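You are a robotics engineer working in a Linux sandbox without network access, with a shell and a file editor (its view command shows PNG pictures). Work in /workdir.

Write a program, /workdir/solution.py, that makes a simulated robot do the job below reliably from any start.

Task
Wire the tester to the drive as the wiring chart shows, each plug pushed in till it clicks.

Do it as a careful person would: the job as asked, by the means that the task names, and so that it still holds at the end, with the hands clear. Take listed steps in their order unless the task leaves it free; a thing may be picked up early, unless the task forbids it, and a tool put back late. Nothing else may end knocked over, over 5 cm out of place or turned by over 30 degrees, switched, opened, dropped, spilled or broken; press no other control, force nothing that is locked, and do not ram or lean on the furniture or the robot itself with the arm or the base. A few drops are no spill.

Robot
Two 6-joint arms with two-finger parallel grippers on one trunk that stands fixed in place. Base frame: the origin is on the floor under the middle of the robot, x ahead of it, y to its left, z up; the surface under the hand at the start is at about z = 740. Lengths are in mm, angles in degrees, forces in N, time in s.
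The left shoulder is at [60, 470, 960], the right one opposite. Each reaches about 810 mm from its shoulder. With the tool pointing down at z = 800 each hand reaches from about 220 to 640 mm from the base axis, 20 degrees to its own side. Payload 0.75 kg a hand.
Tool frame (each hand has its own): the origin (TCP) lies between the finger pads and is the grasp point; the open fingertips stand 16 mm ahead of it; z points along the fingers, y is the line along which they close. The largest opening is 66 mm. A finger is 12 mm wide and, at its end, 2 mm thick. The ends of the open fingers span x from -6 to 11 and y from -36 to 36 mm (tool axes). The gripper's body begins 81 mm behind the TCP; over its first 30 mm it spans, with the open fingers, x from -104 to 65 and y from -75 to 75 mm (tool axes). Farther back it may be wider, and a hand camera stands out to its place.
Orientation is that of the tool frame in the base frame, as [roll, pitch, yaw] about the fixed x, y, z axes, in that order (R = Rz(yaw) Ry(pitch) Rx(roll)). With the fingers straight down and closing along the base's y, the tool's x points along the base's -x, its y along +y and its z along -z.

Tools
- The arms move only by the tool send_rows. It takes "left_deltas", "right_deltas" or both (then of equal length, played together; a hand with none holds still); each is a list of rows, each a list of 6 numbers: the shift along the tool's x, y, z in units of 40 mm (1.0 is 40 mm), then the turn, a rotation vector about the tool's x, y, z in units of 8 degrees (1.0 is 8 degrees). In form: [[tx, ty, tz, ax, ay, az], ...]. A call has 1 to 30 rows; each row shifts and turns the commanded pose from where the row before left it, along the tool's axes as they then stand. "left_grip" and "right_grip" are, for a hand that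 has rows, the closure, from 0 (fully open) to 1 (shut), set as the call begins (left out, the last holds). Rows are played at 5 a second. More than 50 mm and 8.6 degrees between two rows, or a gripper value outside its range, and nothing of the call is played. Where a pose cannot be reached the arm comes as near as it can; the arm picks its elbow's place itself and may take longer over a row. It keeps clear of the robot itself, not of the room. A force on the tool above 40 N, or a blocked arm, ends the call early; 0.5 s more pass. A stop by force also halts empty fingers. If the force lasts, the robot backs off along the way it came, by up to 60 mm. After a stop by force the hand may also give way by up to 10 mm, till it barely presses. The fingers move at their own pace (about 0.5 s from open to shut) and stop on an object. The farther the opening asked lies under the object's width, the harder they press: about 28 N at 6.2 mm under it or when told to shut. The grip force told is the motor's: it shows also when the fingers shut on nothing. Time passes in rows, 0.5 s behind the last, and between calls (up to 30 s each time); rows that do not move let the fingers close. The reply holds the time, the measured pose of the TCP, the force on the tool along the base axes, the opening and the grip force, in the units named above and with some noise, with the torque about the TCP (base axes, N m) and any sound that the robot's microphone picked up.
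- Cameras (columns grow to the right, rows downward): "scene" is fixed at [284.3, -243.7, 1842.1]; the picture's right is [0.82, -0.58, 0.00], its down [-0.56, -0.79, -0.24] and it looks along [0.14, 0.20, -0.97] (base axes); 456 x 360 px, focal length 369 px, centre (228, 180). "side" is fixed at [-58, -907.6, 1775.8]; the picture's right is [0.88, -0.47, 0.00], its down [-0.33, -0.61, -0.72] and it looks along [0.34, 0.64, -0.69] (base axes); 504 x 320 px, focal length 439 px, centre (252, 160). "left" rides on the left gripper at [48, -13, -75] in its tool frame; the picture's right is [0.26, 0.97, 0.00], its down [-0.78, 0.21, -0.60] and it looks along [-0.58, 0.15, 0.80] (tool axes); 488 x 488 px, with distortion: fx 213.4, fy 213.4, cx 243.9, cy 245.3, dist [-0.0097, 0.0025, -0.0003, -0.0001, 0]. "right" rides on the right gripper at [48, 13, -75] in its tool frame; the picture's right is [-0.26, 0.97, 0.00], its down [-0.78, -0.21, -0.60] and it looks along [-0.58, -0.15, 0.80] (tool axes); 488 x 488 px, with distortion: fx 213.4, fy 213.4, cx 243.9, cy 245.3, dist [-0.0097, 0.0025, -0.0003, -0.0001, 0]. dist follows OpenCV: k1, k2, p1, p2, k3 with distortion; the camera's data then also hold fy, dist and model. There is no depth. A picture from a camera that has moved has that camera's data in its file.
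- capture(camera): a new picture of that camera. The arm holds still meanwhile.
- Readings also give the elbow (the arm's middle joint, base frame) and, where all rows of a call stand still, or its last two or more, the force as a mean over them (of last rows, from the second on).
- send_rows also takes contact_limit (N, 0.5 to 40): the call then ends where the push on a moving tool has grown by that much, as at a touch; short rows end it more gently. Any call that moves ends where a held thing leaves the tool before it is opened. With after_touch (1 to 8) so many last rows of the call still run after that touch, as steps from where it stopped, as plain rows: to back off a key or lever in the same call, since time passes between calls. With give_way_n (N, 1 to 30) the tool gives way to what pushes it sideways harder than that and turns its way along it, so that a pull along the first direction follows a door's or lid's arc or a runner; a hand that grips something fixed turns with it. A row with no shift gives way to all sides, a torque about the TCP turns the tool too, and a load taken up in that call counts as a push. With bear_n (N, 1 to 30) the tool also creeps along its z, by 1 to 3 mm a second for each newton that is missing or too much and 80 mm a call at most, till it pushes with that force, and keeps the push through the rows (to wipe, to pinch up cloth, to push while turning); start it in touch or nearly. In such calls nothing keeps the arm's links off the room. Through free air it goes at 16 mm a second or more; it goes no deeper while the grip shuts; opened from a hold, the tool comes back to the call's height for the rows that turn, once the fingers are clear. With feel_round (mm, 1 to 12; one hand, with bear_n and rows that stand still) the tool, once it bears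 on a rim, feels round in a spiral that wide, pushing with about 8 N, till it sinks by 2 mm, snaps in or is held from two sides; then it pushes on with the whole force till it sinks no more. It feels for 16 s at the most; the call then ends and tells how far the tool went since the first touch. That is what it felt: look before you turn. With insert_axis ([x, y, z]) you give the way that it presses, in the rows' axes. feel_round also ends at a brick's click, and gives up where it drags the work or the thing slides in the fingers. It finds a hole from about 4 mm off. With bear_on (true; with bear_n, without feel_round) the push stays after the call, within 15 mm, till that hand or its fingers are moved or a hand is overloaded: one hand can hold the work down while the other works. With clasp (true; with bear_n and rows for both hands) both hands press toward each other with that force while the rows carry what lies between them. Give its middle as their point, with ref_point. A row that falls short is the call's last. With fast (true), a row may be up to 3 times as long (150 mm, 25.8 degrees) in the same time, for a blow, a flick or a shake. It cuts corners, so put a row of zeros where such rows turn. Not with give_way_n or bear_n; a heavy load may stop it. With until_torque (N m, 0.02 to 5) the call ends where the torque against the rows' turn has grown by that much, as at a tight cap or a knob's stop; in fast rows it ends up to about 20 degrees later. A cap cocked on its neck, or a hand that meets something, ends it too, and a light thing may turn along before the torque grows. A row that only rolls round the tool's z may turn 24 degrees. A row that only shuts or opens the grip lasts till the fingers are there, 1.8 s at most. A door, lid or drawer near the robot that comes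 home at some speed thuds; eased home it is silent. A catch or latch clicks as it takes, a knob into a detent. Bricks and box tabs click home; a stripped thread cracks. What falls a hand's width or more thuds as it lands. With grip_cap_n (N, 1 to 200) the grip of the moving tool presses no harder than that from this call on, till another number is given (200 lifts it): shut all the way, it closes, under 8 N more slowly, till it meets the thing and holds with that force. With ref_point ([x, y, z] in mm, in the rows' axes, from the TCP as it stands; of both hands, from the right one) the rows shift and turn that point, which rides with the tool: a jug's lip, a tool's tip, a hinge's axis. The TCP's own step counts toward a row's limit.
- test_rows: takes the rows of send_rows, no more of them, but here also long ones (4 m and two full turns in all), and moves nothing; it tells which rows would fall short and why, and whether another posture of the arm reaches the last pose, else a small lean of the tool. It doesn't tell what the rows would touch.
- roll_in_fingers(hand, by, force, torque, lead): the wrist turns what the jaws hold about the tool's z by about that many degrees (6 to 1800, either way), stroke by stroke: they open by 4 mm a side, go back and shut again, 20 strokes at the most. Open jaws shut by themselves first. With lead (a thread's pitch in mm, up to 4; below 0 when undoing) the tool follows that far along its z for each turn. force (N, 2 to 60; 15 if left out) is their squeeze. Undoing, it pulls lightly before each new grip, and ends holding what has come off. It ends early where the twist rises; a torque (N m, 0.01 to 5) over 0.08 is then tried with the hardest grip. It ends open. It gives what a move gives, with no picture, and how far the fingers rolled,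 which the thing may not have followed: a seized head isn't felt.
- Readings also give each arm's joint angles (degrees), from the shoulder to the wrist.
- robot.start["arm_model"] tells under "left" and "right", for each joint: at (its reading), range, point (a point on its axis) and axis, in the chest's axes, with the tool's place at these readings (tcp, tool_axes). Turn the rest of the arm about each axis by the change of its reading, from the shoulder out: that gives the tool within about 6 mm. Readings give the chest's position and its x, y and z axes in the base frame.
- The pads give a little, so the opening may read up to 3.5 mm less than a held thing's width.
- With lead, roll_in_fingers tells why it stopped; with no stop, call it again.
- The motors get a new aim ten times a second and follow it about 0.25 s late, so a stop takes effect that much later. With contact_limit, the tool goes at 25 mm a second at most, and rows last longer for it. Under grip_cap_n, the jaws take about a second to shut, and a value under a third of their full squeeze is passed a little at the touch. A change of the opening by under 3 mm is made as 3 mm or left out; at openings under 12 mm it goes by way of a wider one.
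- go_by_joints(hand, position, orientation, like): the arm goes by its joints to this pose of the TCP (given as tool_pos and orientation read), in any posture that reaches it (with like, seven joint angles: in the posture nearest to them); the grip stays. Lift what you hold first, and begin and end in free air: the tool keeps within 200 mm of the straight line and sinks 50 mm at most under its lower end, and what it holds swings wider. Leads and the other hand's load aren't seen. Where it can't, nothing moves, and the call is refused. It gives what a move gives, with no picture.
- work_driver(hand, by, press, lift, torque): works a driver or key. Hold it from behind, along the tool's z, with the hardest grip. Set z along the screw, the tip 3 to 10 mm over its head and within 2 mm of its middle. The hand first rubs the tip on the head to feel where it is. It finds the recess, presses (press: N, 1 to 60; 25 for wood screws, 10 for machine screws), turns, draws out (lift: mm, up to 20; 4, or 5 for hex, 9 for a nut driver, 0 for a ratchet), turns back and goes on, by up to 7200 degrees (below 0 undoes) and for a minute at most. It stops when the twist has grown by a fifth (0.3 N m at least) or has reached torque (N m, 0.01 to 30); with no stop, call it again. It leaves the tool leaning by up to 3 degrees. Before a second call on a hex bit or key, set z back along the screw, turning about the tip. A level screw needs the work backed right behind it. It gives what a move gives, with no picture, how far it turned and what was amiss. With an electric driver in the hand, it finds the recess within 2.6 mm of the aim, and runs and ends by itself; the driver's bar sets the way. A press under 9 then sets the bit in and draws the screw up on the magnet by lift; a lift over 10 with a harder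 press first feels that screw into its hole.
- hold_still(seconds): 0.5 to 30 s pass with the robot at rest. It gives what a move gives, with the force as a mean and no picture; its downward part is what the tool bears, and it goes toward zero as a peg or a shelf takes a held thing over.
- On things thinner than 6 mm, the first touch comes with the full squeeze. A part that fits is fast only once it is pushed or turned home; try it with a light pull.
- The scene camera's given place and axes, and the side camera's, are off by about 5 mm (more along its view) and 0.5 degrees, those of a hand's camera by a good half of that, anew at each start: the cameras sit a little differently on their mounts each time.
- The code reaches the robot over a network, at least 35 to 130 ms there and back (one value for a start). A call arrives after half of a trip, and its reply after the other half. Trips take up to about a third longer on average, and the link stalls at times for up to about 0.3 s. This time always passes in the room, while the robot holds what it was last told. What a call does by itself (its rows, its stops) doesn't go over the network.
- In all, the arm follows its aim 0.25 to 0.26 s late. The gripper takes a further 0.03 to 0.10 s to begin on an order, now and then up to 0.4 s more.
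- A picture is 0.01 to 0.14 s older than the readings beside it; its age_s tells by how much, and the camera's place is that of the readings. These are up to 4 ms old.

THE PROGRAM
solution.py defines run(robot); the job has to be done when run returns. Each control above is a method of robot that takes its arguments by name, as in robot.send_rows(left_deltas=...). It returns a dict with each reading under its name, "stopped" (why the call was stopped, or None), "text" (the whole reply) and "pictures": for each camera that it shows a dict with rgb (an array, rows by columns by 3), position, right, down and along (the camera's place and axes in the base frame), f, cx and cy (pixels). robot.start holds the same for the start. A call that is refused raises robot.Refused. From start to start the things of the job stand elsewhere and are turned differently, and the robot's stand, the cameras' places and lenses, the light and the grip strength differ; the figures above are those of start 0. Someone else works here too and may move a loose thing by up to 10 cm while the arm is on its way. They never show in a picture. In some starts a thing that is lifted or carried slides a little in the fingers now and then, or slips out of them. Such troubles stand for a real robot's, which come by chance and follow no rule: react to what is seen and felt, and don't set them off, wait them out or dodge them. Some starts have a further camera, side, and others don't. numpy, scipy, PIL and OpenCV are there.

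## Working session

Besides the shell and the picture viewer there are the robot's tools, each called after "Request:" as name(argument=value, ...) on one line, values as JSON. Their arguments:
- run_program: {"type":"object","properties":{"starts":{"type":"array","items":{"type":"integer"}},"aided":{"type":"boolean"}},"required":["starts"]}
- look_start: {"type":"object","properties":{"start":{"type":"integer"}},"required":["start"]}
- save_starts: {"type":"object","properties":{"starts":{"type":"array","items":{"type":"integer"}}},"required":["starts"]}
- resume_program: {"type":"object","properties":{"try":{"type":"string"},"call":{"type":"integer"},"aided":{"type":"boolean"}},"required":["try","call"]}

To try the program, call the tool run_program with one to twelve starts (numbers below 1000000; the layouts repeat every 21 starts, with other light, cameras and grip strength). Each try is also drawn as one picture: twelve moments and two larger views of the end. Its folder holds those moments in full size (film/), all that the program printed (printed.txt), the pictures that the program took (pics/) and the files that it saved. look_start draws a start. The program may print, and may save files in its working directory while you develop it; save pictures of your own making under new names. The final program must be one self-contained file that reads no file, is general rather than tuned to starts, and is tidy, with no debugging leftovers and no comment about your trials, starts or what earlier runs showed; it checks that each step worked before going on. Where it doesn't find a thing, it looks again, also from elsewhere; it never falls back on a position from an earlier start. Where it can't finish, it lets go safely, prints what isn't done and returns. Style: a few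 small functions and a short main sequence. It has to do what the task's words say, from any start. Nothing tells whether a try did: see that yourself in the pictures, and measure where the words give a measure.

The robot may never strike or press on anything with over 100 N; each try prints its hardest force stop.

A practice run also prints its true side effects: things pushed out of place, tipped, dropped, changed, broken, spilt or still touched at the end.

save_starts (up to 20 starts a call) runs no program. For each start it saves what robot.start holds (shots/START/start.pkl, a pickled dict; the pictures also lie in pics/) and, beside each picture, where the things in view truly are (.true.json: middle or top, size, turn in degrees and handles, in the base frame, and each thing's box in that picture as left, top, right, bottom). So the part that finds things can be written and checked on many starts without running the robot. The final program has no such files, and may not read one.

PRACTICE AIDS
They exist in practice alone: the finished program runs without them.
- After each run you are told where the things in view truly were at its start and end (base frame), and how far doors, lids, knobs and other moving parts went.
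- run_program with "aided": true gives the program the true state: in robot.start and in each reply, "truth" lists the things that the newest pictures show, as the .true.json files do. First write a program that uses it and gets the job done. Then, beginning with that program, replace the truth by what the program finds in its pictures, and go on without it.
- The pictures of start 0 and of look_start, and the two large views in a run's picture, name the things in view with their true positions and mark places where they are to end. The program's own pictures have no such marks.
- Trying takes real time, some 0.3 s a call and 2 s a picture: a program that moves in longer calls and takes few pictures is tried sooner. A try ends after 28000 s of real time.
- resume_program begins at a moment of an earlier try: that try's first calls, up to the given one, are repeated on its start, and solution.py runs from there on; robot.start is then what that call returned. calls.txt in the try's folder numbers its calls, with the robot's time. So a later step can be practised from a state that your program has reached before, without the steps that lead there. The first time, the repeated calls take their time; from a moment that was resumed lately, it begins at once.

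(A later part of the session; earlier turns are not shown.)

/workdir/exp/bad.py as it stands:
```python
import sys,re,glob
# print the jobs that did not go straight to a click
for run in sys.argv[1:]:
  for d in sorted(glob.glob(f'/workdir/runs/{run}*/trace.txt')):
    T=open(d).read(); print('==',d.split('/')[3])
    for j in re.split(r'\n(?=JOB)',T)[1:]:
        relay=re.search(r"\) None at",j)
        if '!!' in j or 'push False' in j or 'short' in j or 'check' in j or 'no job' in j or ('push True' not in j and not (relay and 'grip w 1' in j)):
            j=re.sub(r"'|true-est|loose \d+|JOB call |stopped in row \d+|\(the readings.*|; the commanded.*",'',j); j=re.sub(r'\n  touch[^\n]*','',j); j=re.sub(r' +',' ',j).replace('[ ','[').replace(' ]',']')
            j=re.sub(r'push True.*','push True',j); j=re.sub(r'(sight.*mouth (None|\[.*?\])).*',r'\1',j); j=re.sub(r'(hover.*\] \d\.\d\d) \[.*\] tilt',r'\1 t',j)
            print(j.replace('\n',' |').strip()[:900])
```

```bash
cd /workdir && cat src/h_work.py
```

```text
# ---------------------------------------------------------------- handling

CARRY = 85.0      # how high the hand is over the table when it carries a plug
AIMS = [(0, 0), (0, 1.5), (0, -1.5), (0, 3), (0, -3), (2, 0), (-2, 0)]  # left and up of the socket's middle
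MOST_LAG = 6.3    # a joint that lags further counts as blocked


def holds_plug(arm):
    return 12.0 < arm.width < 15.2


def lower_and_shut(arm, pose, aside):
    """Lower the open fingers to a pose, a little aside of it if something stops them, and shut them."""
    for shift in (0, 3, -3):
        goal = frame(shift * aside) @ pose
        steps = [raised(goal, height) for height in (11, 6, 3, 0)]
        if all(arm.move(step, rest=2) and (arm.pose() - step)[2, 3] < 3 for step in steps):
            if (arm.pose() - goal)[2, 3] > 0.8:
                arm.move(goal, rest=2, grip=18)
            return arm.grip(0)
        trace('short', arm, goal)  #DBG
        arm.move(raised(goal, 16))
    return False


def draw_back(arm, socket):
    """Draw the plug straight back from a socket. Returns whether it came."""
    start = arm.pose()
    arm.move(frame(-25 * socket[:3, 0]) @ start, step=6)
    return (start - arm.pose())[:3, 3] @ socket[:3, 0] > 16


def take(job, bench):
    """Look at the plug from the side and from close above, and grip it. Returns its pose in the tool frame, or None."""
    arm, plug, lead, patches = job.taking.arm, job.plug, bench.leads[job.socket], []

    def above(height):
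        return raised(grip_pose(plug, bench, job.taking.tilt, job.taking.roll), height)

    def sighted(spread, least, *goals):
        nonlocal plug
        if not arm.move(*goals, rest=3, grip=OPENING):
            return False
        patches.append(Patch(arm.look(), plug[:3, 3], lead, bench.colours))
        plug = fit_plug(patches, plug, spread)
        trace('hover', plug, patches[-1].match(plug), job, bench)  #DBG
        return patches[-1].shows(plug, least)

    rise, pitch = (0.3, 0.3) if is_black(bench.colours[lead]) else (1, 2)  # a black plug's outline runs into its shadow
    if not (sighted([5, 5, 0, 0, 0, 8], 0.6, *[shift @ above(0) for shift in approach(plug)])
            and sighted([3, 3, rise, 0, pitch, 5], 0.35, above(66), above(24))
            and lower_and_shut(arm, above(0), side_of(plug))):
        return None
    if 15.2 < arm.width < 20:  # a lead beside the plug is caught too: grip above it
        trace('wide', arm)  #DBG
        arm.grip(OPENING)
        arm.move(raised(arm.pose(), 3.5), rest=2)
        arm.grip(0)
    hold = in_fingers(np.linalg.inv(arm.pose()) @ plug)
    trace('grip', np.linalg.inv(arm.pose()) @ plug, arm, above(0))  #DBG
    free = holds_plug(arm) and (is_lying(plug, bench) or draw_back(arm, bench.sockets[job.socket]))
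    return hold if free else None


def carry(arm, bench, goal):
    """Lift the plug, bring it clear of the robot and the panels, and then over the tool pose goal."""
    start, height = arm.pose(), bench.table + CARRY
    x, y, _ = 0.85 * start[:3, 3] + 0.15 * goal[:3, 3]
    clear = frame((np.clip(x, TRUNK_X + 100, bench.sockets[2][0, 3] - 90), y, height), start[:3, :3])
    lifted, over = (raised(pose, height - pose[2, 3]) for pose in (start, goal))
    return arm.move(lifted, clear, over, step=22) and holds_plug(arm)


def push_home(arm, hold, aim):
    """Push harder and harder while the tip follows the socket's line, till it clicks; then take the load off.

    Returns whether the tip got into the socket.
    """
    command, axis, arm.clicked = arm.joints + arm.trail * FRICTION, aim[:3, 0], False
    for force in range(4, 25, 2):
        tip = place(arm.pose() @ hold, (TIP, 0, 0))
        depth = (tip - aim[:3, 3]) @ axis
        astray, entered = tip - aim[:3, 3] - depth * axis, depth > 2.5
        joints = arm.joints_for(plug_at(frame(tip, aim[:3, :3]), -0.5) @ np.linalg.inv(hold), arm.joints)
        missed = np.linalg.norm(astray) > 4 or (force > 8 and not entered) or depth > SEATED + 2
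        if arm.clicked or missed or joints is None:
            break
        strain = arm.strain(tip, force * axis - 2 * astray * entered)
        sideways = arm.strain(tip, np.cross(UP, axis))
        strain -= sideways * (strain[0] - np.clip(strain[0], -MOST_LAG, MOST_LAG)) / sideways[0]
        before, command = command, joints + arm.trail * FRICTION + strain
        done = arm.send([before, command], 3)
        trace('push', force, arm, hold, aim)  #DBG
        if not done:
            return entered
    arm.send(np.linspace(command, arm.joints, 4), 2)
    arm.trail = np.zeros(6)
    return entered


def sight_hold(picture, hold, socket, bench):
    """The held plug's pose in the tool frame as a picture shows it, and whether it sits well enough to be pushed."""
    tool, lead = picture.arm.pose(), bench.leads[socket]
    patch = Patch(picture, place(tool, hold[:3, 3]), lead, bench.colours)
    plug, pivoted = (fit_plug([patch], tool @ hold, [2, 0.5, 0.5, 0, pitch, 0.3]) for pitch in (1, 8))
    rise = -rotvec((tool @ hold)[:3, :3].T @ pivoted[:3, :3])[1]
    # On a black plug the gloss hides the outline that would tell the rise.
    level = is_black(bench.colours[lead]) or abs(rise - 2) < 7.5 + 2 * bench.misses[socket]
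    seen = np.linalg.inv(tool) @ plug
    trace('rise', rise, patch.match(plug))  #DBG
    return seen, level and bite_of(seen) > 1 and patch.match(plug) > 0.5


def seat(job, bench, hold):
    """Line the plug up with its socket by sight and push it home; after a miss, try beside that place.

    Returns whether it clicked, and the plug's pose in the tool frame; None for that where it can't be carried off.
    """
    arm, socket = job.taking.arm, bench.sockets[job.socket]

    def before(aim, gap):
        return plug_at(aim, gap) @ np.linalg.inv(hold)

    roll = frame(rotation=turn([job.seating.roll, 0, 0]))
    past_finger = frame((0, -7 * arm.sign, 0))  # from there the camera sees the socket between the fingers
    arrived = carry(arm, bench, before(socket @ roll, 50))
    for aside in AIMS:
        if not (arrived and arm.move(before(socket @ roll, 30) @ past_finger, rest=3) and holds_plug(arm)):
            break
        picture = arm.look()
        old = hold  #DBG
        hold, sound = sight_hold(picture, hold, job.socket, bench)
        mouth = sight_socket(picture, socket[:3, 3], socket[:3, 0], 0.4)
        trace('sight', old, hold, DBG['m'], mouth, socket, job)  #DBG
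        if not sound:
            break
        aim = frame(socket[:3, 3] if mouth is None else mouth, socket[:3, :3]) @ frame((0, *aside)) @ roll
        for gap in (16, 9, 4, 1, -2):
            arm.move(before(aim, gap), rest=2)
            trace('touch', gap, arm, hold, aim)  #DBG
        entered = push_home(arm, hold, aim)
        if arm.clicked:
            return True, None
        if not (holds_plug(arm) and draw_back(arm, socket)):
            return False, None
        if entered:  # it jams: it sits askew in the fingers and needs a new grip
            break
    return False, hold


def put_down(job, bench, hold):
    """Lay the plug on a free spot before its socket."""
    arm, socket = job.taking.arm, bench.sockets[job.socket]
    outward = turn((45 if job.socket < 5 else -45) * UP)
    spots = [socket @ frame((-back, aside, LYING + 1.5 - SOCKET_HEIGHT), outward)
             for back in (130, 170, 210) for aside in (-60, 0, 60)]

    def cost(spot):
        crowding = sum(50 / (np.linalg.norm((spot - plug)[:3, 3]) + 5) for plug in bench.loose + bench.failures)
        return posture_cost(arm, spot @ np.linalg.inv(hold)) + crowding

    goal = min(spots, key=cost) @ np.linalg.inv(hold)
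    return carry(arm, bench, goal) and arm.move(goal, step=15, rest=2)


def let_go(arm):
    """Open the fingers a little, draw the hand up and back, and park it."""
    arm.grip(OPENING)
    clear = arm.pose() @ frame((0, 0, -25))
    arm.move(clear, raised(clear, 60), step=15) or arm.move(raised(arm.pose(), 85), step=15)
    arm.move(frame((np.clip(MIDDLE_X - arm.pose()[0, 3], -30, 60), 0, 70)) @ arm.pose(), rest=0)
    park(arm)


def lead_behind(job, arm, bench):
    """Look at a plug's lead. Returns poses along it, turned either way, where no other lead lies beside it."""
    lead = bench.leads[job.socket]
    x, y, _ = place(job.plug, (-150, 0, 0))
    for picture in tour(arm, [hand_pose(((x + MIDDLE_X) / 2 + 30, y, bench.table + 190), 0, -15)]):
        shares = [colour_share(picture.rgb, picture.clear() > 0, colour) for colour in bench.colours]
        patch = Patch(picture, job.plug[:3, 3], lead, bench.colours)
        plug = fit_plug([patch], job.plug, [4, 4, 0, 0, 0, 8])
        spots = follow_lead(picture, shares.pop(lead), plug, 40)
        trace('follow', plug, patch, spots)  #DBG
        if patch.shows(plug, 0.5) and len(spots) > 5:
            return [spot @ frame(rotation=turn(angle * UP)) for spot in spots[2:] for angle in (0, 180)
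                    if is_bare(picture, spot, np.max(shares, 0))]
    return []


def draw_by_lead(job, arms, bench):
    """Take hold of the lead behind a plug that can't be gripped where it lies, and draw it into the open."""
    def pull(spot):
        return frame(55 * unit((spot - job.plug)[:3, 3]) + (np.clip(MIDDLE_X + 10 - spot[0, 3], -60, 120), 0, 35))

    def cost(way, spot):
        return cost_of(way, bench.occupied()) + np.linalg.norm((spot - job.plug)[:3, 3]) / 60 + 4 / way.bite

    options = [(way, spot) for spot in lead_behind(job, arms[int(job.plug[1, 3] < MIRROR_Y)], bench)
               for way in taking_ways(arms, bench, spot, job.socket, [frame(150 * UP), pull(spot)], LEAD_RADIUS)
               if cost(way, spot) < np.inf]
    if not options:
        trace('lead', options, np.inf, None, None)  #DBG
        return False
    way, spot = min(options, key=lambda option: cost(*option))
    trace('lead', options, cost(way, spot), way, spot)  #DBG
    arm, pose = way.arm, grip_pose(spot, bench, way.tilt, way.roll, LEAD_RADIUS)
    goal = pull(spot) @ pose
    drawn = (arm.move(raised(pose, 150), raised(pose, 24), grip=OPENING) and lower_and_shut(arm, pose, spot[:3, 1])
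             and 1.5 < arm.width < 6 and arm.move(raised(pose, 35), goal, raised(goal, -27), step=12))
    trace('drawn', arm, drawn)  #DBG
    let_go(arm)
    return drawn


def do_job(job, arms, bench):
    """Returns whether the job went as planned."""
    bench.put_by = None
    if job.taking is None:
        return draw_by_lead(job, arms, bench)
    arm, hold, seated = job.taking.arm, take(job, bench), False
    if hold is not None and job.seating is not None and bite_of(hold) > 1.2:
        seated, hold = seat(job, bench, hold)
        bench.clicked[job.socket] = bench.filled[job.socket] = seated
    if hold is not None and holds_plug(arm) and put_down(job, bench, hold):
        bench.put_by = job.socket
    let_go(arm)
    return seated if job.seating else bench.put_by is not None


# ---------------------------------------------------------------- main sequence

def run(robot):
    arms = [Arm(robot, 'left'), Arm(robot, 'right')]
    bench = survey(arms)
    if bench is None:
        print("Not done: the sockets or the wiring chart couldn't be made out, so no plug is in.")
        return
    for shift in ELSEWHERE * 10:
        for arm in arms:
            check_sockets(arm, bench)
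        if bench.filled.all():
            break
        job = next_job(arms, bench, [picture for arm in arms for picture in tour(arm, mirrored(arm, TOP_VIEWS, shift))])
        trace('job', job, bench)  #DBG
        if job is None:
            bench.idle += 1
        elif not do_job(job, arms, bench):
            bench.failures.append(job.plug)
            bench.misses[job.socket] += 1
    for socket in np.flatnonzero(~bench.filled):
        print(f"Not done: socket {socket % 5 + 1} from the left on the {('tester', 'drive')[socket // 5]} has no plug.")
```

```bash
cd /workdir && cat src/g_plan.py
```

```text
# ---------------------------------------------------------------- planning

# Leans of the hand: its tilt toward the tip of the plug and its roll round the plug.
LEANS = list(itertools.product((0, 6, 13, 20, 28, 36), (0, -12, 12, -24, 24, -36, 36, -45, 45)))
OPENING = 24.0
MIDDLE_X = 340.0  # halfway between the robot and the sockets
# The gripper's body in the tool frame (from, to): rail, motor and camera.
BODY = [((-22, -77, -102), (22, 77, -73)), ((-118, -40, -130), (-60, 40, -95)), ((22, -35, -100), (65, 35, -73))]

Way = collections.namedtuple('Way', 'cost arm tilt roll bite to_plugs')
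# A job without a seating only moves the plug to a better place; without a taking, it is drawn there by its lead.
Job = collections.namedtuple('Job', 'cost plug socket taking seating')


@functools.cache
def hand_points():
    """Points on the outside of the gripper, in the tool frame."""
    z = np.arange(16, -75, -6)
    front, back, _, outer = (np.interp(z, FINGER[:, 0], column) for column in FINGER.T[1:])
    fingers = [np.c_[x, side * (OPENING / 2 + outer), z] for x in np.linspace(front, back, 4) for side in (-1, 1)]
    body = [list(itertools.product(*np.linspace(low, high, 9).T[:2], (low[2], high[2]))) for low, high in BODY]
    return np.vstack(fingers + body)


def is_lying(thing, bench):
    return thing[2, 3] < bench.table + SOCKET_HEIGHT - 15


def grip_pose(thing, bench, tilt, roll, radius=LYING):
    """The tool's pose round a plug or a lead, with the fingertips as deep as the table would let them."""
    lean, side = np.radians([tilt, abs(roll) * is_lying(thing, bench)])
    depth = ((radius - (radius + 2.5) * np.sin(side)) / np.cos(side) - 9 * np.sin(lean)) / np.cos(lean)
    return thing @ hand_pose((0, 0, 0), 0, tilt, roll) @ frame((0, 0, min(depth, 6.0) - 16))


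def in_fingers(plug):
    """A plug's pose in the tool frame once the fingers have centred it."""
    return frame(plug[:3, 3] * [1, 0, 1], turn([0, np.degrees(np.arctan2(-plug[2, 0], plug[0, 0])), 0]))


def bite_of(hold):
    """How far the middle of the pads' end reaches past the axis of what they hold."""
    return -place(np.linalg.inv(hold), (4, 0, 16))[2]


def nearness_cost(gap, wary=5.0):
    return np.where(gap > 1.5, (wary / np.maximum(gap, 1.5)) ** 2, np.inf)


def posture_cost(arm, pose):
    """Grows as the arm, at this pose, nears a joint's limit, a singular posture or the robot's trunk."""
    yaw = np.degrees(np.arctan2(-pose[0, 1], pose[1, 1]))
    joints = arm.joints_for(pose, arm.zero + [0, 0, 0, 0, -30, arm.sign * yaw])
    if joints is None or joints[4] < 0:
        return np.inf
    as_read, jacobian = arm.forward(joints)
    margin = min((joints - arm.limits[:, 0]).min(), (arm.limits[:, 1] - joints).min())
    ease = np.linalg.svd(jacobian / np.c_[[np.radians(300)] * 3 + [1] * 3], compute_uv=False)[-1]
    if margin < 1 or ease < 0.07:
        return np.inf
    x, _, z = place(as_read, hand_points()).T
    to_trunk = (x - TRUNK_X - np.where(z < TABLE_Z + 50, 5, -7)).min()
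    return 2 / margin + (0.14 / ease) ** 2 + nearness_cost(to_trunk, 5) + 2 * np.clip(1.5 - to_trunk / 20, 0, 1)


def ways(arm, bench, thing, retreat, radius=LYING):
    """The ways in which an arm can hold a thing at this pose and move by retreat clear of the housings."""
    for tilt, roll in LEANS:
        pose = grip_pose(thing, bench, tilt, roll, radius)
        bite = bite_of(in_fingers(np.linalg.inv(pose) @ thing))
        if bite < radius / 5:
            continue
        to_housings, to_plugs = bench.gaps(np.vstack([place(pose, hand_points()) + shift for shift in retreat]))
        cost = nearness_cost(to_housings) + ((tilt - 13) / 25) ** 2
        if cost < np.inf:
            cost += posture_cost(arm, pose)
        if cost < np.inf:
            yield Way(cost, arm, tilt, roll, bite, to_plugs)


def side_of(plug):
    """The level direction across a plug that points into the open."""
    return plug[:3, 1] * np.sign(plug[:2, 1] @ [MIDDLE_X - plug[0, 3], 20 * np.sign(plug[1, 3] - MIRROR_Y)])


def approach(plug):
    """From where, relative to its grip, the hand comes down to look at a plug from the side."""
    return [frame(65 * side_of(plug) + height * UP) for height in (150, 70)]


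def taking_ways(arms, bench, thing, socket, visits, radius=LYING):
    """The ways to take a thing up and to shift the hand as in visits. After failures their costs vary at random."""
    found = []
    for way in (way for arm in arms for way in ways(arm, bench, thing, np.outer(range(0, 70, 12), UP), radius)):
        pose = grip_pose(thing, bench, way.tilt, way.roll, radius)
        reach = sum(posture_cost(way.arm, visit @ pose) for visit in visits)
        luck = bench.dice.uniform(0, min(2 * bench.misses[socket], 6))
        found.append(way._replace(cost=way.cost + (way.roll / 15) ** 2 + 0.3 * reach + luck))
    return [way for way in found if way.cost < np.inf]


@functools.cache
def seating_ways(arm, bench, socket):
    pose = bench.sockets[socket]
    found = ways(arm, bench, plug_at(pose, -SEATED), [0, -20 * pose[:3, 0]])
    return [way._replace(cost=way.cost + (way.roll / 28) ** 2) for way in found]


def cost_of(way, occupied):
    return way.cost + nearness_cost(way.to_plugs[occupied]).sum()


def possible_jobs(plug, socket, takings, bench, occupied):
    """The ways to get a plug on toward a socket while those other sockets are occupied."""
    occupied = occupied & (np.arange(len(occupied)) != socket)
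    arms = dict.fromkeys(way.arm for way in takings)
    seatings = [(cost_of(way, occupied), way) for arm in arms for way in seating_ways(arm, bench, socket)]
    later = 5 + min([cost for cost, _ in seatings] + [5])
    jobs = [Job(0 if bench.failures_at(plug) % 4 == 3 else 25, plug, socket, None, None)] * int(is_lying(plug, bench))
    for taking in takings:
        cost = cost_of(taking, occupied)
        jobs.append(Job(cost + later, plug, socket, taking, None))
        jobs += [Job(cost + more, plug, socket, taking, way) for more, way in seatings
                 if way.arm is taking.arm and way.tilt == taking.tilt and taking.bite > 2.4]
    return sorted((job for job in jobs if job.cost < np.inf), key=lambda job: job.cost)


def covers(bench, socket, plug):
    """From 0 to 1: how likely the lead from a socket is to come to lie on a loose plug."""
    ahead, inward = (bench.sockets[socket] - plug)[:2, 3] * [1, 1 if socket < 5 else -1]
    return np.interp(inward, [-50, -10, 200, 300], [0, 1, 1, 0]) * np.interp(ahead, [140, 200], [1, 0])


def next_job(arms, bench, pictures):
    """Of the plugs in view, the job that is easy and stands least in the way of the others, or None."""
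    pairs = [(plug, socket) for socket, plug in bench.stuck.items()]
    for lead in range(len(bench.colours)):
        sockets = bench.open_sockets(lead)
        plugs = loose_plugs(pictures, lead, bench) if len(sockets) else []
        pairs += zip(plugs, sockets) if len(plugs) == len(sockets) else []
    bench.loose = [plug for plug, _ in pairs]
    tasks = [(plug, socket, taking_ways(arms, bench, plug, socket, approach(plug)), bench) for plug, socket in pairs]

    def from_sockets(plug):
        return min(np.linalg.norm((plug - socket)[:3, 3]) for socket in bench.sockets)

    def burden(job):
        occupied = bench.occupied()
        occupied[job.socket] = job.seating is not None
        others = [jobs[0].cost if (jobs := possible_jobs(*task, occupied)) else 25
                  for task in tasks if task[1] != job.socket]
        covered = [covers(bench, job.socket, plug) for plug, socket in pairs
                   if job.seating and bench.leads[socket] != bench.leads[job.socket] and is_lying(plug, bench)]
        return (sum(others) + 1.1 * job.cost + 1.5 * sum(covered) + from_sockets(job.plug) / 80
                + 2 * bench.misses[job.socket] - 4 * (job.socket == bench.put_by))

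    candidates = []
    for task in tasks:
        jobs = possible_jobs(*task, bench.occupied())
        candidates += jobs[:1] + [job for job in jobs if job.seating is None and from_sockets(job.plug) < 100][:1]
    return min(candidates, key=burden, default=None)
```

```bash
cd /workdir && python3 exp/bad.py 031_start102 | cut -c330-900 | sed -n 4,16p; ls runs/031_start102 | head -20; ls runs/031_start102/pics | wc -l; cat exp/dbg.py
```

```text
5 6:0.5 8:0.6 [0.6 -1.5 -0.8] [-8.7 -3.2 4.4] | sight hold [-0. -0.2 -1.6] y0.6 0.95 mouth [-0. -0.1 -0.3] | push True | check 8 filled True there True [-3.2 1. -0.1] [0.83]

8.6 -4.2 1.6] | sight hold [0.1 -0.2 -0.2] y0.5 0.98 mouth [0. 0.5 -0.] | push False 4:2.8 6:4.0 8:6.1 10:6.7 12:7.2 14:7.5 16:8.1 18:8.5 20:9.0 22:9.8 24:11.7 [11.7 -0.9 0.4] [-32.4 -3.4 2.5] | check 8 filled True there True [-3.2 1. 0.] [0.87]
:3.2 6:5.1 8:6.6 10:7.4 12:7.7 14:7.8 16:10.0 18:10.3 20:11.3 22:14.2 [14.2 -0.4 0.6] [-33.8 -6.9 5.5] | check 8 filled True there True [-3. 0.5 -0.1] [0.86]
:3.5 8:5.5 10:6.6 12:7.4 14:7.7 16:8.1 18:8.5 20:8.6 22:11.3 24:14.0 [14. -0.6 2.1] [-33.7 -3.6 2.9] | check 8 filled True there True [-3. 0.4 -0.1] [0.86]
:3.3 6:4.3 8:5.7 10:6.6 12:7.5 14:7.9 16:8.5 18:8.8 20:9.6 22:11.9 24:12.4 [12.4 -0.5 1.8] [-33.3 -6. 4.3]
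filled True there True [-3.1 0.3 -0.2] [0.86]
3.1 6:5.6 8:6.5 10:6.9 12:7.2 14:7.4 16:7.5 18:7.9 20:10.4 22:11.9 24:16.5 [16.5 -0.2 1.8] [-35.1 -5.2 4.]
lled True there True [-3. 0.3 -0.2] [0.86]


1.1 6:1.2 8:1.6 [1.6 -0.2 -2.9] [-15.7 -2.4 2.9] | !! rise 9.4 | sight hold [0.1 -0.4 -1.4] y0.8 0.97 mouth [0. 0.2 -0.2] | push False 4:1.0 6:1.1 8:1.2 [1.2 -0.2 -0.8] [-11.9 -0.1 2.5] | !! rise 7.5 | sight hold [0.4 -0.4 -1.] y0.8 0.97 mouth [0. 0.2 -0.3] | push False 4:1.2 6:1.2 8:1.8 [1.8 -0.5 -1.9] [-14.8 -1.5 2.4] | sight hold [0.2 -0.3 -0.8] y0.8 0.97 mouth [0. 0.2 -0.6] | push False 4:0.3 6:0.4 8:0.4 [0.4 0.4 -1.3] [-15.8 -2.5 3.8] | sight hold [0.2 -0.3 -0.8] y0.8 0.98 mouth [-0. -0. -0.5] | push False 4:2.3 6:3.2 8:3.7 10:4.7 12:4.7 14:4.9 16:5.1 18:5.2 2
6:5.0 8:6.1 10:6.5 12:7.0 14:7.6 16:7.7 18:7.9 20:8.3 22:11.9 24:15.3 [15.3 -0.4 1.7] [-33.6 -3.5 4.1]
calls.txt
film
film.png
log.pkl
pics
printed.txt
solution.py
trace.txt
1088


import pickle, time, traceback
np.set_printoptions(precision=1, suppress=True, linewidth=200)
DBG=dict(log=[],notes=[],lines=[],t0=time.time())
NAMES=['orange','green','black','yellow','purple']
def say(*a):
    l=' '.join(str(x) for x in a); DBG['lines'].append(l); open('trace.txt','a').write(l+'\n')
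class Rec:
    def __init__(s, robot): s.r=robot; s.start=robot.start; s.Refused=robot.Refused
    def __getattr__(s,name):
        f=getattr(s.r,name)
        def g(**k):
            r=f(**k); DBG['log'].append((name,k,r))
            ex=[l for l in r['text'].split('\n') if l.startswith(('heard','stopped'))]
            if ex and ex!=['heard: snap']: say('   !! call',len(DBG['log']),' | '.join(ex)[:170])
            return r
        return g
def ang(P): return np.degrees([np.arctan2(P[1,0],P[0,0]),-np.arcsin(P[2,0])])
def hl(H): return np.array([H[0,3],H[2,3],np.degrees(np.arctan2(H[2,0],-H[0,0]))])
def tru(lead,near):
    for n,k,r in DBG['log'][::-1]:
        if n=='capture':
            T=[t for t in r.get('truth') or [] if t['name']==NAMES[lead]+' plug']
            if not T: return ''
            t=min(T,key=lambda t:np.linalg.norm(np.array(t['centre'])-near)); return f"true-est {np.array(t['centre'])-near} tilt {t['tilt']}"
def trace(tag,*a):
    n=len(DBG['log'])
    if tag=='job':
        j,b=a; DBG['bench']=b
        if j is None: say('no job',b.filled*1); return
        w=lambda w: w and (w.arm.side,w.tilt,w.roll)
        say(f'JOB call {n} {NAMES[b.leads[j.socket]]} s{j.socket} cost {j.cost:.1f}',w(j.taking),w(j.seating),'at',j.plug[:3,3],ang(j.plug),'loose',len(b.loose))
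        DBG['notes'].append((n,tag,j._replace(taking=w(j.taking),seating=w(j.seating)),b.filled.copy()))
    elif tag=='lead':
        sp,c,w,s=a; say('  lead',len(sp),c,w and (w.arm.side,w.roll),None if s is None else s[:3,3]); DBG['notes'].append((n,tag,s))
    elif tag=='follow': say('  follow',a[0][:3,3],'%.2f'%a[1].match(a[0]),a[1].shows(a[0]),len(a[2]))
    elif tag=='rise':
        DBG['m']=a[1]
        if not -3<a[0]<7: say('  !! rise %.1f'%a[0])
    elif tag=='wide': say('  wide',a[0].width)
    elif tag=='short': say('  short',(a[0].pose()-a[1])[:3,3])
    elif tag=='check':
        s,home,P,ps,there,b=a; d=(P-home)[:3,3]
        DBG['notes'].append((n,tag,s,bool(b.filled[s]),there,d,[p.match(P) for p in ps],[p.share[p.near(P,0)].mean() if p.near(P,0).any() else 0 for p in ps]))
        if there!=b.filled[s] or (there and abs(d[0])>3): say('  check',s,'filled',b.filled[s],'there',there,d,np.round([p.match(P) for p in ps],2).tolist())
    elif tag=='drawn': say('  drawn',a[1],a[0].width)
    elif tag=='hover':
        P,m,j,b=a; say('  hover',P[:3,3]-j.plug[:3,3],'h%.1f'%(P[2,3]-b.table),ang(P),'%.2f'%m,tru(b.leads[j.socket],place(P,(3.5,0,0)))); DBG['notes'].append((n,tag,P,m))
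    elif tag=='grip':
        H,arm,T=a; say('  grip w',arm.width,arm.reply[arm.side+'_finger_force'],'hold',hl(H),'y%.1f'%H[1,3],'err',(arm.pose()-T)[:3,3]); DBG['notes'].append((n,tag,H,arm.joints))
    elif tag=='sight':
        H,S,m,mouth,so,j=a; say('  sight hold',hl(S)-hl(H),'y%.1f'%S[1,3],'%.2f'%m,'mouth',None if mouth is None else mouth-so[:3,3],tru(DBG['bench'].leads[j.socket],place(j.taking.arm.pose()@S,(3.5,0,0)))); DBG['notes'].append((n,tag,H,S,m,mouth))
    elif tag in('touch','push'):
        f,arm,H,aim=a; t=(place(arm.pose()@H,(TIP,0,0))-aim[:3,3]); DBG['notes'].append((n,tag,f,arm.joints,H,aim))
        F=np.array(arm.reply.get(arm.side+'_mean force',arm.reply[arm.side+'_ft_force']))
        if tag=='touch':
            DBG['t']=([] if f==16 else DBG['t'])+[t]; DBG['p']=[]
            if f==-2: say('  touch',*DBG['t'][2:])
        else:
            DBG['p'].append('%d:%.1f'%(f,t[0])); DBG['last']=(t,F)
_push=push_home
def push_home(*a):
    r=_push(*a); say('   push',a[0].clicked,*DBG['p'],*DBG.get('last',())); return r
_survey=survey
def survey(arms):
    DBG['arms']=arms; b=_survey(arms)
    if b is not None:
        say('survey calls',len(DBG['log']),'real %.0f'%(time.time()-DBG['t0']),b.leads,b.sockets[0][:3,3],b.sockets[9][:3,3])
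        DBG['cal']=dict(err=[a.errors for a in arms],mount=[a.mount for a in arms],bench=__import__('copy').deepcopy(b.__dict__),calls=len(DBG['log']))
    return b
_run=run
def run(robot):
    try: _run(Rec(robot))
    except Exception: say(traceback.format_exc()); print(traceback.format_exc()[-600:])
    finally:
        pickle.dump(dict(start=DBG.get('start',robot.start),log=DBG['log'],notes=[(n[0],n[1],tuple(n[2]),n[3]) if n[1]=='job' else n for n in DBG['notes']],cal=DBG.get('cal')),open('log.pkl','wb'))
        L=DBG['lines']; print('filled',int(DBG['bench'].filled.sum()) if 'bench' in DBG else 0,'jobs',sum(l.startswith('JOB') for l in L),'pushes',sum(l.startswith('   push') for l in L),'ok',sum(l.startswith('   push True') for l in L),'events',sum('!!' in l for l in L),'real %.0f'%(time.time()-DBG['t0']))
```

```bash
cd /workdir && cat src/a_core.py src/e_survey.py
```

```text
"""Wire the tester to the drive as the wiring chart shows.

The hand cameras calibrate the arms, find the sockets and read the chart. Then, round by round, the robot checks the
plugs that are in, looks for the loose ones, and takes the easiest to its socket, where it pushes it till it clicks.

Poses are 4 x 4 matrices in the base frame; lengths are in mm, angles in degrees.
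"""
import collections
import functools
import itertools
import re

import cv2
import numpy as np
from scipy import ndimage
from scipy.optimize import least_squares, linear_sum_assignment
from scipy.spatial.transform import Rotation

UP = np.array([0.0, 0.0, 1.0])
TRUNK_X = 172.0  # the front of the robot's own base plate
JOINTS = [0, 1, 3, 4, 5, 6]
FRICTION = np.array([0.27, 0.62, 0.45, 0.11, 0.13, 0.28])  # how far each joint trails its command
STIFFNESS = np.array([1.33, 4.5, 4.1, 1.0, 1.45, 0.5])     # N m for each degree that a joint lags
# A finger in the tool frame, level by level: z, front x, back x, inner y and outer y, both from the pad.
FINGER = np.array([(-75, -36, 22, 5, 32), (-62, -30, 22, 4.5, 28), (-30, -19, 21, 2.6, 19), (16, -2, 9, 0, 2)])


# ---------------------------------------------------------------- geometry

def unit(v):
    return np.asarray(v, float) / np.linalg.norm(v, axis=-1, keepdims=True)


def frame(position=(0, 0, 0), rotation=np.eye(3)):
    pose = np.eye(4)
    pose[:3, :3], pose[:3, 3] = rotation, position
    return pose


def turn(rotvec):
    return cv2.Rodrigues(np.radians(np.asarray(rotvec, float)))[0]


def rotvec(rotation):
    return Rotation.from_matrix(rotation).as_rotvec(degrees=True)


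def place(pose, points):
    return np.asarray(points, float) @ pose[:3, :3].T + pose[:3, 3]


def hand_pose(position, yaw=0.0, tilt=0.0, roll=0.0):
    """Fingers down and leaning forward by tilt, the camera looking toward yaw."""
    lean = Rotation.from_euler('ZXY', [yaw, roll, -tilt], degrees=True).as_matrix()
    return frame(position, lean @ np.diag([-1.0, 1.0, -1.0]))


def raised(pose, height):
    return frame(height * UP) @ pose


def line(start, end, step=30.0, step_turn=6.5):
    """Poses along the straight way from start to end, without the first."""
    shift, spin = end[:3, 3] - start[:3, 3], rotvec(end[:3, :3] @ start[:3, :3].T)
    count = int(max(np.linalg.norm(shift) / step, np.linalg.norm(spin) / step_turn)) + 1
    return [frame(start[:3, 3] + shift * k / count, turn(spin * k / count) @ start[:3, :3])
            for k in range(1, count + 1)]


# ---------------------------------------------------------------- arms

def camera_pose(picture):
    axes = np.transpose([picture[axis] for axis in ('right', 'down', 'along')])
    return frame(picture['position'], turn(rotvec(axes)))


class Arm:
    """One arm, steered by its true pose: the readings corrected by `errors`."""

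    def __init__(self, robot, side):
        self.robot, self.side, self.sign = robot, side, 1 if side == 'left' else -1
        model, chest = robot.start['arm_model'][side], robot.start['chest position']
        self.zero = np.array(model['at'])[JOINTS]
        self.limits = np.array(model['range'])[JOINTS]
        self.pivots = np.array(model['point'])[JOINTS] + chest
        self.axes = unit(np.array(model['axis'])[JOINTS])
        self.tool = frame(np.add(model['tcp'], chest), turn(rotvec(np.transpose(model['tool_axes']))))
        self.errors = np.zeros(15)  # joint zeros, camera shift, camera turn, shift of the arm
        self.trail = np.zeros(6)    # -1 to 1: on which side of its friction each joint rests
        self.clicked = False        # whether a click was heard since this was last reset
        self.read(robot.start)
        self.mount = np.linalg.inv(self.forward(self.joints)[0]) @ camera_pose(robot.start['pictures'][side])

    def forward(self, joints):
        """The tool's pose at these joint angles, and its Jacobian."""
        pose, axes, pivots = np.eye(4), [], []
        for axis, pivot, angle in zip(self.axes, self.pivots, joints - self.zero):
            axes.append(pose[:3, :3] @ axis)
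            pivots.append(place(pose, pivot))
            spin = turn(axis * angle)
            pose = pose @ frame(pivot - spin @ pivot, spin)
        pose = pose @ self.tool
        return pose, np.vstack([np.radians(np.cross(axes, pose[:3, 3] - pivots)).T, np.transpose(axes)])

    def inverse(self, goal, joints):
        """The joint angles near the given ones that reach goal, or None."""
        for _ in range(40):
            pose, jacobian = self.forward(joints)
            miss = np.r_[goal[:3, 3] - pose[:3, 3], rotvec(goal[:3, :3] @ pose[:3, :3].T)]
            if np.abs(miss).max() < 0.005:
                return joints
            step = np.linalg.lstsq(jacobian, miss, rcond=None)[0]
            joints = joints + step * min(1.0, 20 / np.abs(step).max())
        return None

    def read(self, reply):
        self.width = reply[self.side + '_grip_width']
        self.reply = reply  #DBG
        self.clicked |= bool(re.search('heard.*(snap|click)', reply['text']))
        self.joints = np.array(reply[self.side + '_joint angles'])[JOINTS]
        rotation = Rotation.from_euler('xyz', reply[self.side + '_orientation'], degrees=True)
        self.refine(frame(reply[self.side + '_tool_pos'], rotation.as_matrix()))

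    def refine(self, tool):
        """Bring the joint angles in line with a reading of the tool's pose, which is finer."""
        finer = self.inverse(tool, self.joints)
        if finer is not None and np.abs(finer - self.joints).max() < 3:
            self.joints = finer

    def pose(self, joints=None):
        joints = self.joints if joints is None else joints
        return frame(self.errors[12:]) @ self.forward(joints + self.errors[:6])[0]

    def lens(self):
        """The camera's pose in the tool frame."""
        return self.mount @ frame(self.errors[6:9], turn(self.errors[9:12]))

    def joints_for(self, pose, near):
        joints = self.inverse(frame(-self.errors[12:]) @ pose, near + self.errors[:6])
        return None if joints is None else joints - self.errors[:6]

    def strain(self, point, force):
        """By how much the command has to lead each joint for the tool to push with this force at a point."""
        pose, jacobian = self.forward(self.joints + self.errors[:6])
        moment = np.degrees(jacobian[:3].T @ force) + jacobian[3:].T @ np.cross(point - pose[:3, 3], force)
        return moment / 1000 / STIFFNESS

    def plan(self, goals, step=30.0):
        """Joint angles along straight lines through the goals, or None where they leave the reach."""
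        path, start = [self.joints], self.pose()
        for goal in goals:
            for pose in line(start, goal, step):
                joints = self.joints_for(pose, path[-1])
                if joints is None or np.abs(joints - np.clip(joints, *self.limits.T)).max() > 0:
                    return None
                path.append(joints)
            start = goal
        return path

    def send(self, commands, rest, grip=None):
        """Play commanded joint angles, of which the first is the one that holds now."""
        rows, last = [], self.forward(commands[0])[0]
        for command in commands[1:]:
            for pose in line(last, self.forward(command)[0], 45, 8):
                change, last = np.linalg.inv(last) @ pose, pose
                rows.append(np.r_[change[:3, 3] / 40, rotvec(change[:3, :3]) / 8].tolist())
        rows += [[0.0] * 6] * rest
        closure = {} if grip is None else {self.side + '_grip': float(1 - grip / 66)}
        for first in range(0, len(rows), 30):
            try:
                reply = self.robot.send_rows(**{self.side + '_deltas': rows[first:first + 30]}, **closure)
            except self.robot.Refused:
                return False
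            self.read(reply)
            if reply['stopped']:
                self.trail = np.zeros(6)
                return False
        return True

    def play(self, path, rest=1, grip=None):
        """Send the joints along a path, each led by as much as its friction holds it back."""
        commands = [path[0] + self.trail * FRICTION]
        for before, joints in zip(path, path[1:]):
            lead = np.clip((joints - before) / 0.06, -1, 1)
            self.trail = self.trail + (np.sign(lead) - self.trail) * lead ** 2
            commands.append(joints + self.trail * FRICTION)
        return self.send(commands, rest, grip)

    def grip(self, opening):
        return self.send([self.joints + self.trail * FRICTION], 4, opening)

    def move(self, *goals, step=30.0, **options):
        path = self.plan(goals, step)
        return path is not None and self.play(path, **options)

    def look(self):
        picture = self.robot.capture(camera=self.side)['pictures'][self.side]
        self.refine(camera_pose(picture) @ np.linalg.inv(self.mount))
        return Picture(self, picture)


class Picture:
    """An undistorted picture from a hand's camera."""

    def __init__(self, arm, data):
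        self.arm, self.joints, self.width = arm, arm.joints, arm.width
        self.matrix = np.array([[data['f'], 0, data['cx']],
                                [0, data.get('fy', data['f']), data['cy']], [0, 0, 1.0]])
        size = data['rgb'].shape[1::-1]
        maps = cv2.initUndistortRectifyMap(self.matrix, np.array(data.get('dist', np.zeros(5)), float),
                                           None, self.matrix, size, cv2.CV_32FC1)
        self.rgb = cv2.remap(data['rgb'], *maps, cv2.INTER_CUBIC, borderMode=cv2.BORDER_REPLICATE)
        self.grey = cv2.cvtColor(self.rgb, cv2.COLOR_RGB2GRAY)
        self.features = None

    def camera(self):
        return self.arm.pose(self.joints) @ self.arm.lens()

    def project(self, points):
        seen = place(np.linalg.inv(self.camera()), points)
        seen[..., 2] = np.maximum(seen[..., 2], 1.0)
        return (seen[..., :2] / seen[..., 2:]) * self.matrix.diagonal()[:2] + self.matrix[:2, 2]

    def rays(self, pixels):
        """Directions of these pixels in the camera's own axes."""
        return unit(np.c_[pixels, np.ones(len(pixels))] @ np.linalg.inv(self.matrix).T)

    def clear(self, margin=2):
        """The pixels that the fingers leave free."""
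        clear = np.ones(self.grey.shape, np.uint8)
        for side in (-1, 1):
            corners = [(x, side * (y + self.width / 2 + 0.5), z)
                       for z, *level in FINGER for x in level[:2] for y in level[2:]]
            pixels = self.project(place(self.arm.pose(self.joints), corners))
            cv2.fillConvexPoly(clear, cv2.convexHull(np.int32(pixels.round())), 0)
        return cv2.erode(clear, np.ones((2 * margin + 1, 2 * margin + 1)), borderValue=0)

    def sample(self, image, points):
        """The values of an image of this picture at 3D points (rows by columns by 3), and where it sees them."""
        pixels = self.project(points).astype(np.float32)
        return (cv2.remap(image.astype(np.float32), pixels, None, cv2.INTER_LINEAR),
                cv2.remap(self.clear(), pixels, None, cv2.INTER_NEAREST) > 0)


# ---------------------------------------------------------------- survey

# Places of the left hand (x, y, z, yaw, tilt); the right hand's are their mirror images about MIRROR_Y.
TOP_VIEWS = [(360, 460, 980, 0, -20), (360, 300, 980, 0, 10), (360, 140, 980, 0, -20), (380, 100, 980, -30, 15)]
SURVEY_VIEWS = TOP_VIEWS + [
    (420, 95, 1040, 0, 45), (400, 125, 900, 0, 20), (430, 75, 860, 10, 30), (440, 255, 870, -25, 20),
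    (340, 335, 920, -35, 25), (340, 185, 840, 0, 15), (380, 95, 900, 40, 15), (400, 215, 900, 75, 5),
    (350, 265, 860, 90, 25)]
MIRROR_Y = -65
ELSEWHERE = [(0, 0, 0), (-60, 50, -50), (-15, -45, 30), (-60, -20, -50)]  # shifts of the views when looking again
SOCKET_HEIGHT = 44.0
# Room taken by the tester or the drive, round its middle socket: the panel, and what rises behind it.
HOUSING = np.array([((0, -116, -60), (200, 116, 52)), ((30, -116, -60), (200, 116, 88))])


class Bench:
    """The sockets (the tester's first), the lead that each takes, and which have their plug."""

    def __init__(self, rows, colours, leads):
        self.sockets = [frame(socket, np.transpose([inward_of(row), np.cross(UP, inward_of(row)), UP]))
                        for row in rows for socket in row]
        self.table = np.mean(rows, (0, 1))[2] - SOCKET_HEIGHT
        self.colours, self.leads, self.filled = colours, leads, np.zeros(len(leads), bool)
        self.clicked = {}                        # by socket that was tried: whether its plug clicked
        self.stuck = {}                          # by socket: the plug that sits in it without being home
        self.loose = []                          # the plugs that were last seen on the table
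        self.put_by = None                       # the socket whose plug the last job laid down
        self.failures = []                       # where plugs lay when a job with them failed
        self.misses = np.zeros(len(leads), int)  # how many jobs failed, for each socket
        self.idle = 0                            # how often no job was found
        self.dice = np.random.default_rng(0)

    def open_sockets(self, lead):
        return np.flatnonzero((self.leads == lead) & ~self.occupied())

    def occupied(self):
        return self.filled | np.isin(range(len(self.leads)), list(self.stuck))

    def failures_at(self, plug):
        return sum(np.linalg.norm((plug - other)[:3, 3]) < 20 for other in self.failures)

    def gaps(self, points):
        """How near the points come to the housings, and to a plug in each of the sockets."""
        local = np.array([(points - socket[:3, 3]) @ socket[:3, :3] for socket in self.sockets])
        housings = min(np.linalg.norm(local[2::5] - np.clip(local[2::5], *box), axis=2).min() for box in HOUSING)
        return housings, np.linalg.norm(local - np.clip(local, (-60, 0, 0), 0), axis=2).min(1) - 7.5


def park(arm):
    return arm.move(hand_pose((300, 420 * arm.sign, 1000)), grip=66)


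def tour(arm, poses):
    """Pictures from those of the poses that the arm reaches."""
    pictures = [arm.look() for pose in poses if arm.move(pose, rest=3, grip=66)]
    park(arm)
    return pictures


def mirrored(arm, views, shift):
    return [frame(shift) @ hand_pose((x, MIRROR_Y + arm.sign * y, z), arm.sign * yaw, tilt)
            for x, y, z, yaw, tilt in views]


def close_views(arm, row, chart, shift):
    """A view of each socket of a row, then one of the chart."""
    views = []
    for socket in row:
        way = socket - arm.pivots[0]
        yaw = np.degrees(np.arctan2(way[1], way[0])) * 0.55
        views.append(hand_pose(socket + 35 * UP - turn(yaw * UP) @ [65, 0, 0], yaw, 15))
    above = hand_pose(row[2] + [-100, 0, 200], 0, 20)
    facing = hand_pose(chart + [-300, 130 * arm.sign, 160] + shift, -23 * arm.sign, 50)
    return views + [above, facing]


def survey(arms):
    """Calibrate both arms, find the sockets and read the chart. Returns the bench, or None."""
    pictures = []
    for arm in arms:
        park(arm)
    for shift in ELSEWHERE:
        pictures = pictures[-12:] + [p for arm in arms for p in tour(arm, mirrored(arm, SURVEY_VIEWS, shift))]
        landmarks = calibrate(arms, pictures)
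        rows = socket_rows(sweep_for_sockets(pictures))
        if len(rows) < 2:
            continue
        chart = chart_plane(landmarks, np.mean(rows, (0, 1)))
        pictures += [p for arm, row in zip(arms, rows) for p in tour(arm, close_views(arm, row, chart[0], shift))]
        landmarks = calibrate(arms, pictures)
        rows = [refine_row(pictures, row) for row in rows]
        if all(row is not None for row in rows):
            wiring = read_chart(pictures, chart_plane(landmarks, np.mean(rows, (0, 1))), rows)
            if wiring:
                return Bench(rows, *wiring)
    return None
```

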